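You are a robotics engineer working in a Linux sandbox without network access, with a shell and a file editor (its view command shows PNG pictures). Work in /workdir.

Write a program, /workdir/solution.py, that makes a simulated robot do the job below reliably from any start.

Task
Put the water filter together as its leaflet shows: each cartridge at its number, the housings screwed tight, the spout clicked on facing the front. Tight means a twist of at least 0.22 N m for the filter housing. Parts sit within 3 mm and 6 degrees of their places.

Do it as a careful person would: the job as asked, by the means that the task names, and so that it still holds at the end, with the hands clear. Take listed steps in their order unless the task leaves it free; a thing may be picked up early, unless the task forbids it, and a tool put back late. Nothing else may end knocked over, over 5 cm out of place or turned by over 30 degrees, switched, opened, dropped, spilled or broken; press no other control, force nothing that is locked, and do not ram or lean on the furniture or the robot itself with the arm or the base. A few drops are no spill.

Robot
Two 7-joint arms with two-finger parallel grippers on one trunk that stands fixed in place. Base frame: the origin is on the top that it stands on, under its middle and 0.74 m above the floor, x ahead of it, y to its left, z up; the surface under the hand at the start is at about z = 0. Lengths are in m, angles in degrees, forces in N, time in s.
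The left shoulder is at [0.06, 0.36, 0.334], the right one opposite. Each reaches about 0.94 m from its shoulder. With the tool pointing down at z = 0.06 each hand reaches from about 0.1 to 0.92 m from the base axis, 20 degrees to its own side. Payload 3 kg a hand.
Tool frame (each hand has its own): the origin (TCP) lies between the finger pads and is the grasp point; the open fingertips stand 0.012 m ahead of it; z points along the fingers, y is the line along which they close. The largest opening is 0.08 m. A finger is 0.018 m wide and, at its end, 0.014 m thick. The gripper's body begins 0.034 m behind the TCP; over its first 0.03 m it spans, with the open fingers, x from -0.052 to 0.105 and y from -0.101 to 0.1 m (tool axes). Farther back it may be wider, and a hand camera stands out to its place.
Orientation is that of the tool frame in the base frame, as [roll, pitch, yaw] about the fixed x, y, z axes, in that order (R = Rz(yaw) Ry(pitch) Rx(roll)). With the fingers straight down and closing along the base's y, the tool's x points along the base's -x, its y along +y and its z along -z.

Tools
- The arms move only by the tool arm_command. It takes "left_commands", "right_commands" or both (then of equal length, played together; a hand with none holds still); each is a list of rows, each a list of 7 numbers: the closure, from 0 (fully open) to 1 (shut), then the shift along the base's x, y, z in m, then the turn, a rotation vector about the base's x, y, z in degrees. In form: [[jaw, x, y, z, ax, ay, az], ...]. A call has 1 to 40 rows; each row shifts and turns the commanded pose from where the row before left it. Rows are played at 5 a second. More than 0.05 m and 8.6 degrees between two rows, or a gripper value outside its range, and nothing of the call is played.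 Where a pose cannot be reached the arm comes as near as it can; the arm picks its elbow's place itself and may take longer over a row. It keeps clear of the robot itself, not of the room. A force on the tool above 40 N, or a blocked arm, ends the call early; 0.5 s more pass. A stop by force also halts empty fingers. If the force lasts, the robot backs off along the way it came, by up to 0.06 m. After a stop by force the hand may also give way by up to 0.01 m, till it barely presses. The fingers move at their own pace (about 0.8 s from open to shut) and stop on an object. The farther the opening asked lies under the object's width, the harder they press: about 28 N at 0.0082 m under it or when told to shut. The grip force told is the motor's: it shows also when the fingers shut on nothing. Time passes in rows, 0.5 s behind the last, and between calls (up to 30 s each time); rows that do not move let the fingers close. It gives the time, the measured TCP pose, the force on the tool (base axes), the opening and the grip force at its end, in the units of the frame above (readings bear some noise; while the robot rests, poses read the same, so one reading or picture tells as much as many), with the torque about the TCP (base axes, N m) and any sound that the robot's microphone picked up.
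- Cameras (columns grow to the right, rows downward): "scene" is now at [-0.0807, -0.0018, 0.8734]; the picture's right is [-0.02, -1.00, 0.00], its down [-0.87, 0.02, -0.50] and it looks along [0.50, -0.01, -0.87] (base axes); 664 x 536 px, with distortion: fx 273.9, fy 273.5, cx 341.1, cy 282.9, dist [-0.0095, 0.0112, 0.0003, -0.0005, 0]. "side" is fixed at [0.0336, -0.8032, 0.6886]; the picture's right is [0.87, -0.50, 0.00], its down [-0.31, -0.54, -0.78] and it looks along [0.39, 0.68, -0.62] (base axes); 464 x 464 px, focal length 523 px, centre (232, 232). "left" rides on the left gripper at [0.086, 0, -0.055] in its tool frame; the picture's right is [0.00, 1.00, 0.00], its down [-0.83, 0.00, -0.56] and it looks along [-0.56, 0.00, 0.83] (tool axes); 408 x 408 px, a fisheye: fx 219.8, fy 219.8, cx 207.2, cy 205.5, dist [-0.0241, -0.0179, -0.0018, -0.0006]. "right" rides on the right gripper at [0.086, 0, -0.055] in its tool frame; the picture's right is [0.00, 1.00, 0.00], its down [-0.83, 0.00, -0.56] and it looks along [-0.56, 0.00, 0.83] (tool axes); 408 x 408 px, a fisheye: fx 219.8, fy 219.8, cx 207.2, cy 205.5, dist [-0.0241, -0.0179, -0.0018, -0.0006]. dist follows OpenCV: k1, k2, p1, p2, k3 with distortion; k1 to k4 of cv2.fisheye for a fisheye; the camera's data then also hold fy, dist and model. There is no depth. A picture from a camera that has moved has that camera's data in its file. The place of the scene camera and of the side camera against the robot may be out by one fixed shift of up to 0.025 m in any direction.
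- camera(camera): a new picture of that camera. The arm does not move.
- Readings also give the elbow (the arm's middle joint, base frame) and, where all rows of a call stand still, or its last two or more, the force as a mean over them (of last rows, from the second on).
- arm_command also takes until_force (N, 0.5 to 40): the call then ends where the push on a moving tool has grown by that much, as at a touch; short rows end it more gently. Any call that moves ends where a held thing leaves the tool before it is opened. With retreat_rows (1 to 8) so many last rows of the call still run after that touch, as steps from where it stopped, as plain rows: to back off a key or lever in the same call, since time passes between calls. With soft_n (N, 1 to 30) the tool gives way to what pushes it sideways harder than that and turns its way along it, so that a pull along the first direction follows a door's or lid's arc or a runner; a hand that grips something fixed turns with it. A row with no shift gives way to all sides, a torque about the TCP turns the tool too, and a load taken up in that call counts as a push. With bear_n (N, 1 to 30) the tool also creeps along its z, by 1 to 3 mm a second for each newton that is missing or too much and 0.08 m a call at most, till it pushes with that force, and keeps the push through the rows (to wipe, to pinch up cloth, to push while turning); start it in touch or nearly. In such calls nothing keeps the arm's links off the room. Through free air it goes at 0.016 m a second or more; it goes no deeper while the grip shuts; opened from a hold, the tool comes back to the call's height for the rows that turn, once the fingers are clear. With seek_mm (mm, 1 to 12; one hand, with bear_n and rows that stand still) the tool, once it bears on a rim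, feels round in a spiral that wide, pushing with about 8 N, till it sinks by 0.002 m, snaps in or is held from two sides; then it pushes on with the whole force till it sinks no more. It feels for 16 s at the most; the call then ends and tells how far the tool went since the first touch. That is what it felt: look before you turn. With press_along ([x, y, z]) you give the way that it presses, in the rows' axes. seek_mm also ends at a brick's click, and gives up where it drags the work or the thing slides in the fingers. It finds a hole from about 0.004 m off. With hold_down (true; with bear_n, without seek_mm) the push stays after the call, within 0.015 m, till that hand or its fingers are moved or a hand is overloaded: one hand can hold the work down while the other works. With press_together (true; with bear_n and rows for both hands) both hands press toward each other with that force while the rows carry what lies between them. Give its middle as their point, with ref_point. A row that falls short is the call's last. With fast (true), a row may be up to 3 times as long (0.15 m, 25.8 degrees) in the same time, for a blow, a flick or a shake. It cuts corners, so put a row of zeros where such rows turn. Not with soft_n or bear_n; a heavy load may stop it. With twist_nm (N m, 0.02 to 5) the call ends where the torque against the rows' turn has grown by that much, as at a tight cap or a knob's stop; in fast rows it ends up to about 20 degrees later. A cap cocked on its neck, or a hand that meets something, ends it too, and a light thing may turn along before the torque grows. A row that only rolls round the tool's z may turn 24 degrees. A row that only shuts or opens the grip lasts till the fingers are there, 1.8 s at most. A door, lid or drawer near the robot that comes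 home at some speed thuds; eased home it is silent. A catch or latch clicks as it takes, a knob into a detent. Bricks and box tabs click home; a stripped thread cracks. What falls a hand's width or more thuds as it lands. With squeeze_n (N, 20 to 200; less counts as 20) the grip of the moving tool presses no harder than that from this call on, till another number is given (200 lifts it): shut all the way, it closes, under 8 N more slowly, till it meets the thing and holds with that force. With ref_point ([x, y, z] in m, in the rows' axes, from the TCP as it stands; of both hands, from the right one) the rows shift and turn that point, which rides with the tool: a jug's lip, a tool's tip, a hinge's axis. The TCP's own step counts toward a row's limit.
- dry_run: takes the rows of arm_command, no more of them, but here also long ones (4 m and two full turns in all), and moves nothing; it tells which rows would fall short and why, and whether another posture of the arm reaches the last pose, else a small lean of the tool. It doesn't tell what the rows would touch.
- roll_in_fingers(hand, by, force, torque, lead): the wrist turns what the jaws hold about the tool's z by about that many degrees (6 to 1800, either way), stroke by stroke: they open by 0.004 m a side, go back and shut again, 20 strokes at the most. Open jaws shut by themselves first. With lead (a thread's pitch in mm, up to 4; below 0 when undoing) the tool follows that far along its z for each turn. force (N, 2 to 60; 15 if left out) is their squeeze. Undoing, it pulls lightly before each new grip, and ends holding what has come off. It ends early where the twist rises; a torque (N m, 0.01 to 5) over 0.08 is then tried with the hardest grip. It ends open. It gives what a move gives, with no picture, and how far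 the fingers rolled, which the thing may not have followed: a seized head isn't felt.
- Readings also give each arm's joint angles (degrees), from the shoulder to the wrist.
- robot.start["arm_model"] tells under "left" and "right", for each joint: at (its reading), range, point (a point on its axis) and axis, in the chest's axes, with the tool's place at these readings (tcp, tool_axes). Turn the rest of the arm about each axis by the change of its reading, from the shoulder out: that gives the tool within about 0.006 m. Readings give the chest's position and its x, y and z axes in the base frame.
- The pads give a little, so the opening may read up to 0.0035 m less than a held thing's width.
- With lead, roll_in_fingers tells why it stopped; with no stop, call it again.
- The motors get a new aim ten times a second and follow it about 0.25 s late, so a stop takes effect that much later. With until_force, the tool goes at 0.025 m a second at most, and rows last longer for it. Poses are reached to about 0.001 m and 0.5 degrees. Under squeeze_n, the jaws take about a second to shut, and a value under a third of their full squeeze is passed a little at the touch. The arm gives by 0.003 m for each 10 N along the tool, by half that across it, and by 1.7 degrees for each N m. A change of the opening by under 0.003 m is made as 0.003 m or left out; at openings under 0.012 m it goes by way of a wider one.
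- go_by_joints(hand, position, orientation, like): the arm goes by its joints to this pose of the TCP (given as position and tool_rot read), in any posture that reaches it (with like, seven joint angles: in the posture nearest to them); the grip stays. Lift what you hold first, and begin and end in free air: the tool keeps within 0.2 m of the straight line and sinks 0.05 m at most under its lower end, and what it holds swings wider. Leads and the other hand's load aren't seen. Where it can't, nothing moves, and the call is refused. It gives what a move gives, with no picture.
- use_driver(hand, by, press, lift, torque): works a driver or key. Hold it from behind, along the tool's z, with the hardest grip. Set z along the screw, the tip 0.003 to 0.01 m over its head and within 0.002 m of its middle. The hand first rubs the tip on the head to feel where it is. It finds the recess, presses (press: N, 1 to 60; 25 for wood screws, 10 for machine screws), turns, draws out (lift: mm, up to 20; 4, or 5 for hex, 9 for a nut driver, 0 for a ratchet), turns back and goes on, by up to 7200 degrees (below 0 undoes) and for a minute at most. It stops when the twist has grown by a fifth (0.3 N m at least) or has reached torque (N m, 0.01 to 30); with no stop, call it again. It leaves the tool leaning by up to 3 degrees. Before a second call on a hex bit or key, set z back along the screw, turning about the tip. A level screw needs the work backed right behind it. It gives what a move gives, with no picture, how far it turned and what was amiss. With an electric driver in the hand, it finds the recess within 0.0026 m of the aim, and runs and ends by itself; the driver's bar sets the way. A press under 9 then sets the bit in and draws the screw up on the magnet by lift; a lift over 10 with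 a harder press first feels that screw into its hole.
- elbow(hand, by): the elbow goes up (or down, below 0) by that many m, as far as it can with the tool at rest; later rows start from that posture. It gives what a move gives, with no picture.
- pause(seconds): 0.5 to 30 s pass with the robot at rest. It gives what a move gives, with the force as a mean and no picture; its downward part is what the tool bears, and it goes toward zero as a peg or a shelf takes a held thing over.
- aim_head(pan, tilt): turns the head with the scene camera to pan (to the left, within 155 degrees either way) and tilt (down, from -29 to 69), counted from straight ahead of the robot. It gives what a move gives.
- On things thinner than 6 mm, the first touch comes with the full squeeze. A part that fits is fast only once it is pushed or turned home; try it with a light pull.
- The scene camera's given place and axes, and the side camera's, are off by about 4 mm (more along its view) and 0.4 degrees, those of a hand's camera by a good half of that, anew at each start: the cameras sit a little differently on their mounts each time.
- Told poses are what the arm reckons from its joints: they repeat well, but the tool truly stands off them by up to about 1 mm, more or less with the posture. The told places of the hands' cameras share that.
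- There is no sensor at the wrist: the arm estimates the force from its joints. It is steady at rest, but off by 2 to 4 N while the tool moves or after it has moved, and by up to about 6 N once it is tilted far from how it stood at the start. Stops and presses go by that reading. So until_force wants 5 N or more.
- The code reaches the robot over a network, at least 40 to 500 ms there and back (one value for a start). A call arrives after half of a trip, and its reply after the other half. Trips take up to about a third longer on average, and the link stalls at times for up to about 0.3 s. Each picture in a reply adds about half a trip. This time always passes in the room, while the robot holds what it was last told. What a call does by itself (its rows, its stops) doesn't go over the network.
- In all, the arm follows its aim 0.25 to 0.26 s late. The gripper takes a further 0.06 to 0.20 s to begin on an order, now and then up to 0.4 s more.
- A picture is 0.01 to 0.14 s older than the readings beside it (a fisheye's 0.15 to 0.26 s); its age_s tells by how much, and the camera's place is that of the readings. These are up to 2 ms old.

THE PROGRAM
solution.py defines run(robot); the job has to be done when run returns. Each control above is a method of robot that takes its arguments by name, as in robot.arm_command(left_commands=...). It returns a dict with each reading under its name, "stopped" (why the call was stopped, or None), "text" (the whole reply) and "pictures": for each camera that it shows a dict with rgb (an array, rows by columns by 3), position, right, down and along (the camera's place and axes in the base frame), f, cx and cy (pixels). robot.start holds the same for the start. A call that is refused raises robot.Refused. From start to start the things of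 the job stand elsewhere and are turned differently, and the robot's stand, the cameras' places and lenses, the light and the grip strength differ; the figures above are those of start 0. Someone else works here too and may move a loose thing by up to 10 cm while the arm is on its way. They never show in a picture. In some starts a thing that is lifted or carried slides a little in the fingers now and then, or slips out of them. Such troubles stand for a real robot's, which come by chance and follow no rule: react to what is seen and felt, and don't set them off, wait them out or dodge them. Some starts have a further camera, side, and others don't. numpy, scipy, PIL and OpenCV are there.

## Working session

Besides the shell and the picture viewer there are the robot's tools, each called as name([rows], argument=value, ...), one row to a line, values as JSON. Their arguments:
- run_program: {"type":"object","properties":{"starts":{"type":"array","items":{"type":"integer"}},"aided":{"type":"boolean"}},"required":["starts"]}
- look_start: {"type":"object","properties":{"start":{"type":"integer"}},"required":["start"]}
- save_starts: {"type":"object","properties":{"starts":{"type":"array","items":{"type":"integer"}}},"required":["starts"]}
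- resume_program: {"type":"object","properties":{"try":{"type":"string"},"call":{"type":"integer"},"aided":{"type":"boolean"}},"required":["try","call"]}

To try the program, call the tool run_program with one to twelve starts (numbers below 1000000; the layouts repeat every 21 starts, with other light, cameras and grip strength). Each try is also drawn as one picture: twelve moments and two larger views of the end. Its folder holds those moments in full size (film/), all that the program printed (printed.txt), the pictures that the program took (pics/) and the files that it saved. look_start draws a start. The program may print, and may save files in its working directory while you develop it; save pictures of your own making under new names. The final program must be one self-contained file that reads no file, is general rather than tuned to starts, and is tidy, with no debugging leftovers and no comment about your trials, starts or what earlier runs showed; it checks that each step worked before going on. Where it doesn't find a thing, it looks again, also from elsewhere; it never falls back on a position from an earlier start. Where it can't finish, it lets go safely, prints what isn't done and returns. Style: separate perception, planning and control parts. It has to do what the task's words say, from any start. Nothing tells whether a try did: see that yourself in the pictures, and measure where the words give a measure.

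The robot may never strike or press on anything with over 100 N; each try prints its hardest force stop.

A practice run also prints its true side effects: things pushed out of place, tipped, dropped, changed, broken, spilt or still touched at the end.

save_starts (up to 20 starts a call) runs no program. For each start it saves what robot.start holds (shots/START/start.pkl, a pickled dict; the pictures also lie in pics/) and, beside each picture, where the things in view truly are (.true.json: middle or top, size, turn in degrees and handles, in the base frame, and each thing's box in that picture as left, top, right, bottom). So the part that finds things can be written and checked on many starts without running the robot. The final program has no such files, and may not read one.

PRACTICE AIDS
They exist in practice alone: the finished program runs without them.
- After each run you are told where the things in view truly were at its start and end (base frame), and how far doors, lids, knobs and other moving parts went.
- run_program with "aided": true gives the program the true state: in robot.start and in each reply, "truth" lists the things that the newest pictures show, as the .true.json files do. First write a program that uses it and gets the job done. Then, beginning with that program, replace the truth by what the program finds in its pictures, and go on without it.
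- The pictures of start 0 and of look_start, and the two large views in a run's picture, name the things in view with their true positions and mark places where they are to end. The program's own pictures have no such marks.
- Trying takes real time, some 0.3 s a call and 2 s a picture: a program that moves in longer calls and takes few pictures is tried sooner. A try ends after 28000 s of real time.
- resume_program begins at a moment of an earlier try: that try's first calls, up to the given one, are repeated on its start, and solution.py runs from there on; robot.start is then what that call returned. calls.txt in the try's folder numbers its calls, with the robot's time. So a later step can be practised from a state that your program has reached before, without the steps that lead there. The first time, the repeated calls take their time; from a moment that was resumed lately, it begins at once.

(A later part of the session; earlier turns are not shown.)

```bash
cd /workdir; ls; wc -l src/*.py; cat build.sh; cat src/a_geometry.py src/b_things.py
```

```text
__pycache__
build.sh
dev
last.sh
pics
runs
shots
solution.py
src
start0
truth_all.txt
util_truth.py
v
   167 src/a_geometry.py
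   247 src/b_things.py
   125 src/c_robot.py
   572 src/d_perception.py
   553 src/e_planning.py
   408 src/f_control.py
   268 src/g_job.py
  2340 total
#!/bin/bash
cd /workdir; cat src/[a-z]_*.py "$@" > solution.py; python -m py_compile solution.py && wc -l solution.py
"""Assembles the water filter: rings, cartridges, caps, housings, spout.

The file has five parts: geometry, the models of things and robot, perception, planning and control,
followed by the job itself. Lengths are in metres, angles in degrees, poses are 4 x 4 matrices.
"""
import contextlib
import copy
import functools
import itertools

import cv2
import numpy as np
from scipy.ndimage import gaussian_filter
from scipy.spatial import ConvexHull
from scipy.spatial.transform import Rotation

HANDS = ("left", "right")
X, Y, Z = np.eye(3)


class Setback(Exception):
    """A step did not work out; it may be tried again."""


class Lost(Setback):
    """Something is not where it was believed to be, so the table has to be looked over again."""


class Barred(Setback):
    """An arm cannot get where it was meant to go."""


# ======================================================================================
# Geometry
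# ======================================================================================

def shift(*offset):
    pose = np.eye(4)
    pose[:3, 3] = np.ravel(offset)
    return pose


def turn(axis, degrees=1.0):
    pose = np.eye(4)
    pose[:3, :3] = Rotation.from_rotvec(np.multiply(axis, degrees), degrees=True).as_matrix()
    return pose


def frame(position, axes):
    pose = shift(position)
    pose[:3, :3] = axes
    return pose


def inverse(pose):
    return frame(-pose[:3, 3] @ pose[:3, :3], pose[:3, :3].T)


def carry(pose, points):
    """Points moved by one pose, or by each of a stack of poses."""
    offset = pose[:3, 3] if pose.ndim == 2 else pose[:, None, :3, 3]
    return points @ np.swapaxes(pose[..., :3, :3], -1, -2) + offset


def length(vectors):
    return np.sqrt(np.einsum("...i,...i", vectors, vectors))


def unit(vectors):
    return vectors / (length(vectors)[..., None] + 1e-12)


def angle_between(a, b):
    return np.degrees(np.arccos(np.clip(unit(a) @ unit(b), -1, 1)))


def heading(vector):
    return np.degrees(np.arctan2(vector[1], vector[0]))


def rotation_vectors(rotations):
    """Axis times angle, in radians, for a stack of rotation matrices."""
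    sines = (rotations[:, (2, 0, 1), (1, 2, 0)] - rotations[:, (1, 2, 0), (2, 0, 1)]) / 2
    return unit(sines) * np.arctan2(length(sines), (np.trace(rotations, axis1=1, axis2=2) - 1) / 2)[:, None]


def step_between(start, goal):
    """Shift and rotation vector, in the base's axes, that lead from one pose to another."""
    rotation = Rotation.from_matrix(goal[:3, :3] @ start[:3, :3].T)
    return np.r_[goal[:3, 3] - start[:3, 3], rotation.as_rotvec(degrees=True)]


def stepped(pose, step):
    return frame(pose[:3, 3] + step[:3], turn(step[3:])[:3, :3] @ pose[:3, :3])


def pointing_down(yaw, tilt=0.0):
    """Tool orientation: fingers down, then tilted about their closing line, then turned about z."""
    return turn(Z, yaw) @ turn(Y, 180 + tilt)


def ramp(values, start, end):
    """0 at start, 1 at end, level beyond."""
    return np.clip((values - start) / (end - start), 0, 1)


def ring_of(count):
    angles = np.arange(count) * 2 * np.pi / count
    return np.c_[np.cos(angles), np.sin(angles), np.zeros(count)]


class Block:
    def __init__(self, low, high, axes=np.eye(3)):
        self.middle, self.half, self.axes = np.add(low, high) / 2, np.abs(np.subtract(high, low)) / 2, axes

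    def distance(self, points):
        excess = np.abs(points @ self.axes - self.middle) - self.half
        deepest = np.maximum(np.maximum(excess[..., 0], excess[..., 1]), excess[..., 2])
        return length(np.maximum(excess, 0)) + np.minimum(deepest, 0)

    def skin(self):
        lattice = np.array(list(itertools.product(np.linspace(-1, 1, 9), repeat=3)))
        return (self.middle + self.half * lattice[(np.abs(lattice) == 1).sum(1) >= 2]) @ self.axes.T


class Drum:
    """An upright cylinder, or a tube where a bore is given."""

    def __init__(self, radius, bottom, top, at=(0.0, 0.0), bore=None):
        self.radius, self.bottom, self.top, self.at, self.bore = radius, bottom, top, at, bore

    def distance(self, points):
        reach = np.hypot(points[..., 0] - self.at[0], points[..., 1] - self.at[1])
        side = reach - self.radius if self.bore is None else np.maximum(reach - self.radius, self.bore - reach)
        end = np.maximum(self.bottom - points[..., 2], points[..., 2] - self.top)
        return np.hypot(np.maximum(side, 0), np.maximum(end, 0)) + np.minimum(np.maximum(side, end), 0)

    def skin(self):
        return np.vstack([ring_of(16) * self.radius + (*self.at, z) for z in (self.bottom, self.top)])


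class Rod:
    def __init__(self, start, end, radius):
        self.start, self.span, self.radius = np.array(start), np.subtract(end, start), radius

    def distance(self, points):
        offset = points - self.start
        share = np.clip(offset @ self.span / (self.span @ self.span), 0, 1)
        return length(offset - share[..., None] * self.span) - self.radius

    def skin(self):
        star = np.vstack([np.eye(3), -np.eye(3)]) * self.radius
        return np.vstack([self.start + star, self.start + self.span + star])


class Hull:
    def __init__(self, corners):
        self.planes = np.unique(ConvexHull(corners).equations.round(6), axis=0)

    def distance(self, points):
        return (points @ self.planes[:, :3].T + self.planes[:, 3]).max(-1)


def nearest_surface(solids, points):
    return np.min([solid.distance(points) for solid in solids], axis=0)


# ======================================================================================
# Models of the things
# ======================================================================================

# Weights of red, green and blue under which a surface is brighter than what lies around it.
TONES = {"red": (1, -1, 0), "orange": (1, 0, -1), "wood": (1, 0, -1), "green": (-0.5, 1, -0.5), "blue": (-1, 0, 1),
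         "white": (0.33, 0.33, 0.33), "black": (-0.33, -0.33, -0.33), "steel": (0, 0, 0)}
OUTLINE = np.dtype([("point", float, 3), ("tangent", float, 3), ("radius", float), ("side", float),
                    ("tone", float, 3), ("silhouette", bool)])


def outline(points, tangents, colour, radius=0.0, sides=(1, -1), silhouette=True):
    """Samples of a curve, thickened by a radius, whose borders show as edges in a picture."""
    samples = np.zeros((len(sides), len(points)), OUTLINE)
    samples["point"], samples["tangent"], samples["radius"] = points, unit(np.asarray(tangents, float)), radius
    samples["side"], samples["tone"], samples["silhouette"] = np.array(sides)[:, None], TONES[colour], silhouette
    return samples.ravel()


def rim(radius, z, colour, rounding=0.0, at=(0.0, 0.0), count=32, **options):
    spokes = ring_of(count)
    return outline(spokes * (radius - rounding) + (*at, z), np.cross(Z, spokes), colour, rounding, **options)


def flanks(radius, bottom, top, colour, at=(0.0, 0.0)):
    count = max(2, round((top - bottom) / 0.005))
    return outline(np.linspace((*at, bottom), (*at, top), count), Z, colour, radius)


def border(corners, colour, spacing=0.005, closed=True, inset=0.003):
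    """The straight edges of a flat patch whose corners run anticlockwise as seen by the camera."""
    corners, edges = np.array(corners, float), []
    for start, end in zip(corners, np.roll(corners, -1, 0) if closed else corners[1:]):
        along, count = unit(end - start), max(2, round(np.linalg.norm(end - start) / spacing))
        points = np.linspace(start + inset * along, end - inset * along, count)
        edges.append(outline(points, along, colour, sides=(1,), silhouette=False))
    return np.concatenate(edges)


def rectangle(x, y, z, depth, width):
    return [(x + a * depth / 2, y + b * width / 2, z) for a, b in ((-1, -1), (1, -1), (1, 1), (-1, 1))]


def filling(radius, bottom, top, levels, at=(0.0, 0.0)):
    """Points inside an upright cylinder."""
    spokes = np.vstack([ring_of(6), np.zeros(3)]) * radius
    return np.vstack([spokes + (*at, z) for z in np.linspace(bottom, top, levels)])


def grid(xs, ys, z):
    return np.array([(x, y, z) for x in xs for y in ys])


class Kind:
    """What things of one sort have in common. The frame's origin is the middle of the foot, z points up."""

    def __init__(self, name, radius, height, solids, edges, colours, bounds=None, symmetric=True):
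        self.name, self.radius, self.height, self.symmetric = name, radius, height, symmetric
        self.solids, self.edges, self.colours = solids, np.concatenate(edges), colours
        self.bounds = Block(*(bounds or ((-radius, -radius, 0), (radius, radius, height))))
        self.middle = np.array([0, 0, height / 2])
        self.flesh = np.vstack([points for _, points, weight in colours if weight > 0])
        self.weight = sum(max(weight, 0) for _, _, weight in colours)
        self.skin = np.vstack([solid.skin() for solid in solids])
        self.lying = shift(0, 0, radius) @ turn(Y, 90) @ shift(-self.middle)
        self.inverted = shift(0, 0, height) @ turn(X, 180)


class Thing:
    def __init__(self, kind, pose):
        self.kind, self.pose = kind, pose

    @property
    def middle(self):
        return carry(self.pose, self.kind.middle)

    @property
    def lean(self):
        return angle_between(self.pose[:3, 2], Z)

    @property
    def floor(self):
        return carry(self.pose, self.kind.skin)[:, 2].min()

    @property
    def is_askew(self):
        return min(abs(self.lean - lean) for lean in (0, 90, SPOUT_LEAN, 180)) > 0.1

    def reversed(self):
        """The thing in the same place with its ends swapped."""
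        return Thing(self.kind, self.pose @ self.kind.inverted)

    def distance(self, points):
        local = carry(inverse(self.pose), points)
        distance = self.kind.bounds.distance(local)
        near = distance < 0.06
        if near.any():
            distance[near] = nearest_surface(self.kind.solids, local[near])
        return distance

    def rests_on(self, other):
        return other.distance(self.middle[None] * (1, 1, 0) + self.floor * Z)[0] < 0.008 < self.floor


DECK = 0.038
NECK_RADIUS, NECK_TOP, PEG_TOP = 0.0203, 0.054, 0.060
NECKS = [(0.0, 0.09), (0.0, 0.0), (0.0, -0.09)]
NIPPLE, NIPPLE_TOP = (0.0, -0.155), 0.052
BODY_MIDDLE = -0.022
LABEL_X = -0.0408
RING_RADIUS, RING_WALL = 0.0235, 0.0025
REST_TOP = 0.018
SPOUT_LEAN = 94
NUMBER_TOP = np.array([0.056, 0.058, 0.06, 0.062])
CAP_RIM, CAP_HOLLOW = (0.0182, 0.017), (0.016, 0.015, 0.0135)
LEAFLET_AXES = turn(Y, 27)[:3, :3]
SPOUT_TUBE = np.array([(-0.011, 0, 0.051), (-0.03, 0, 0.055), (-0.043, 0, 0.058), (-0.054, 0, 0.055),
                       (-0.058, 0, 0.049), (-0.06, 0, 0.04)])


def base_kind():
    """Its origin lies under the middle neck; the labels face -x."""
    raised = [Drum(NECK_RADIUS, DECK, NECK_TOP, at, bore=0.0175) for at in NECKS]
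    raised += [Drum(0.005, DECK, PEG_TOP, at) for at in NECKS] + [Drum(0.005, DECK, NIPPLE_TOP, NIPPLE)]
    low, high = (-0.055, BODY_MIDDLE - 0.16, 0), (0.055, BODY_MIDDLE + 0.16, DECK)
    inlet = Block((0.013, high[1], 0.012), (0.027, high[1] + 0.014, 0.026))
    edges = [border(rectangle(0, BODY_MIDDLE, DECK - 0.003, 0.1096, 0.3196), "white", 0.012, inset=0.01),
             border(rectangle(LABEL_X, NECKS[1][1], DECK, 0.0162, 0.0366), "green", 0.003),
             border(rectangle(LABEL_X, NECKS[2][1], DECK, 0.0162, 0.0366), "black", 0.003)]
    edges += [rim(0.0175, NECK_TOP, "black", at=at, sides=(1,), silhouette=False) for at in NECKS]
    colours = [("white", grid((0.045,), np.linspace(-0.17, 0.13, 11), DECK), 1),
               ("white", grid((-0.04, 0), (-0.172, -0.13, -0.045, 0.045, 0.128), DECK), 1),
               ("green", grid((LABEL_X,), NECKS[1][1] + np.array([-0.012, 0.012]), DECK), 0.5),
               ("white", grid((LABEL_X,), NECKS[2][1] + np.array([-0.013, 0.013]), DECK), -0.5),
               ("white", grid((-0.085, 0.085), np.linspace(-0.17, 0.13, 7), 0.02), -0.5)]
    return Kind("base", 0.19, PEG_TOP, [Block(low, high), inlet] + raised, edges, colours,
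                bounds=(low, (0.055, high[1] + 0.014, PEG_TOP)), symmetric=False)


def leaflet_kind():
    """Its origin is the middle of its lower edge; the printed face looks along -x."""
    def on_face(across, up):
        return grid((0,), across, 0) + up * LEAFLET_AXES[:, 2]

    solids = [Block((0, -0.21, 0), (0.012, 0.21, 0.297), LEAFLET_AXES), Block((0.12, -0.21, 0), (0.195, 0.21, 0.25))]
    corners = np.vstack([on_face((0.21,), 0.12), on_face((0.21, -0.21), 0), on_face((-0.21,), 0.12)])
    across = np.linspace(-0.195, 0.195, 9)
    colours = [("white", np.vstack([on_face(across, up) for up in (0.01, 0.04, 0.08)]), 1),
               ("white", grid((-0.02,), across, 0), -0.6), ("white", grid((0.0, 0.02), (-0.235, 0.235), 0), -0.4)]
    return Kind("leaflet", 0.22, 0.265, solids, [border(corners, "white", 0.015, closed=False, inset=0.01)], colours,
                bounds=((0, -0.21, 0), (0.195, 0.21, 0.265)), symmetric=False)


def rest_kind():
    solids = [Block((-0.105, -0.011, 0), (0.105, 0.011, REST_TOP))]
    solids += [Block((x - 0.008, -0.035, 0), (x + 0.008, 0.035, 0.008)) for x in (-0.095, 0.095)]
    colours = [("wood", grid(np.linspace(-0.1, 0.1, 17), (-0.005, 0.005), REST_TOP), 1),
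               ("wood", grid((-0.095, 0.095), (-0.028, 0.028), 0.006), 0.3)]
    return Kind("rest", 0.11, REST_TOP, solids, [border(rectangle(0, 0, REST_TOP, 0.21, 0.022), "wood", 0.01)], colours,
                bounds=((-0.105, -0.035, 0), (0.105, 0.035, REST_TOP)), symmetric=False)


def ring_kind():
    outer = RING_RADIUS + RING_WALL
    return Kind("ring", outer, 2 * RING_WALL, [Drum(outer, 0, 2 * RING_WALL, bore=RING_RADIUS - RING_WALL)],
                [rim(outer, RING_WALL, "red", RING_WALL, silhouette=False)],
                [("red", ring_of(24) * RING_RADIUS + RING_WALL * Z, 1)])


def cartridge_kind(number, colour):
    radius, height = 0.0168, 0.095
    side = "steel" if colour == "white" else colour
    edges = [flanks(radius, 0.004, height - 0.004, side), rim(radius, 0, side), rim(radius, height, colour)]
    edges += [rim(0.0065, z, "black", count=14, sides=(side,), silhouette=False) for z, side in ((height, 1), (0, -1))]
    around = np.vstack([ring_of(8) * 0.036 + z * Z for z in (0.01, height - 0.01)])
    colours = [(colour, filling(0.012, 0.006, height - 0.006, 6), 1), (colour, around, -0.8)]
    if colour == "white":
        colours.append((colour, ring_of(8) * 0.012 + height * Z, 1))
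    return Kind(f"cartridge {number}", radius, height, [Drum(radius, 0, height)], edges, colours)


def cap_kind():
    radius, height = 0.0197, 0.014
    edges = [flanks(radius, 0.003, height - 0.003, "orange"), rim(radius, 0, "orange"), rim(radius, height, "orange")]
    return Kind("cap", radius, height, [Drum(radius, 0, height)], edges, [("orange", filling(0.016, 0.003, 0.011, 2), 1)])


def housing_kind():
    radius, band, height = 0.026, 0.025, 0.104
    solids = [Drum(radius, 0, 0.012), Drum(0.0235, 0, height), Drum(band, 0.076, 0.1)]
    edges = [rim(radius, 0, "blue"), flanks(radius, 0.002, 0.01, "blue"), flanks(band, 0.079, 0.097, "blue"),
             rim(band, 0.076, "blue", sides=(1,), silhouette=False), rim(band, 0.1, "blue"), rim(0.022, height, "blue")]
    colours = [("blue", filling(0.02, 0.08, 0.098, 3), 1), ("blue", ring_of(10) * 0.0235 + 0.006 * Z, 0.5),
               ("glass", filling(0.016, 0.025, 0.06, 3), 0.5)]
    return Kind("housing", radius, height, solids, edges, colours)


def spout_kind():
    """Its tube points along -x."""
    solids = [Drum(0.0147, 0, 0.015), Drum(0.0108, 0, 0.063)]
    solids += [Rod(start, end, 0.00375) for start, end in zip(SPOUT_TUBE, SPOUT_TUBE[1:])]
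    tube = np.vstack([np.linspace(start, end, 3, endpoint=False) for start, end in zip(SPOUT_TUBE, SPOUT_TUBE[1:])])
    edges = [rim(0.0147, 0, "steel", count=14), flanks(0.0147, 0.002, 0.012, "steel"), flanks(0.0108, 0.03, 0.058, "steel"),
             outline(tube, np.gradient(tube, axis=0), "steel", 0.00375)]
    edges += [rim(radius, z, "steel", count=18, sides=(1,), silhouette=False) for radius, z in ((0.0145, 0.0147), (0.0082, 0.0628))]
    colours = [("steel", np.vstack([filling(0.011, 0.004, 0.012, 2), filling(0.007, 0.025, 0.058, 3)]), 1),
               ("steel", tube[2:], 1), ("steel", grid((0.035, -0.085), (-0.02, 0.02), 0.01), -0.5)]
    return Kind("spout", 0.015, 0.063, solids, edges, colours,
                bounds=((-0.064, -0.015, 0), (0.015, 0.015, 0.063)), symmetric=False)


BASE, LEAFLET, REST, RING, CAP, HOUSING, SPOUT = (
    base_kind(), leaflet_kind(), rest_kind(), ring_kind(), cap_kind(), housing_kind(), spout_kind())
SPOUT.lying = shift(0, 0, 0.0128) @ turn(Y, SPOUT_LEAN) @ shift(-SPOUT.middle)
LYING_SPOUTS = [SPOUT.lying @ turn(Z, roll) for roll in (90, -90)]
CARTRIDGES = [cartridge_kind(number + 1, colour) for number, colour in enumerate(("white", "green", "black"))]


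def load_balls(load):
    """Balls that cover a part, in the frame in which its pose is given."""
    kind = load.kind
    if kind is RING:
        balls = np.c_[ring_of(10) * RING_RADIUS + RING_WALL * Z, np.full(10, 0.004)]
    else:
        radius = min(0.45 * kind.radius, kind.height / 2)
        levels = np.linspace(radius, kind.height - radius, int(kind.height / 0.02) + 1)
        balls = np.vstack([np.c_[ring_of(6) * (kind.radius - radius) + z * Z, np.full(6, radius)] for z in levels])
    if kind is SPOUT:
        balls = np.vstack([balls, np.c_[SPOUT_TUBE, np.full(len(SPOUT_TUBE), 0.005)]])
    return np.c_[carry(load.pose, balls[:, :3]), balls[:, 3]]


class Seat:
    """Where a part belongs, in the base's frame, and from how far above it the part begins to engage."""

    def __init__(self, name, kind, at, floor, entry):
        self.name, self.kind, self.pose, self.entry = name, kind, shift(*at, floor), entry - floor


CARTRIDGE_TOP, CAP_TOP, THREAD_LENGTH, THREAD_PITCH = 0.133, 0.139, 0.009, 0.003
SEATS = ([Seat(f"ring {n}", RING, at, DECK, PEG_TOP) for n, at in enumerate(NECKS, 1)]
         + [Seat(kind.name, kind, at, DECK, PEG_TOP) for kind, at in zip(CARTRIDGES, NECKS)]
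         + [Seat(f"cap {n}", CAP, at, CAP_TOP - CAP.height, CARTRIDGE_TOP) for n, at in enumerate(NECKS, 1)]
         + [Seat(f"housing {n}", HOUSING, at, DECK + RING.height, CAP_TOP) for n, at in enumerate(NECKS, 1)]
         + [Seat("spout", SPOUT, NIPPLE, DECK, NIPPLE_TOP)])
```

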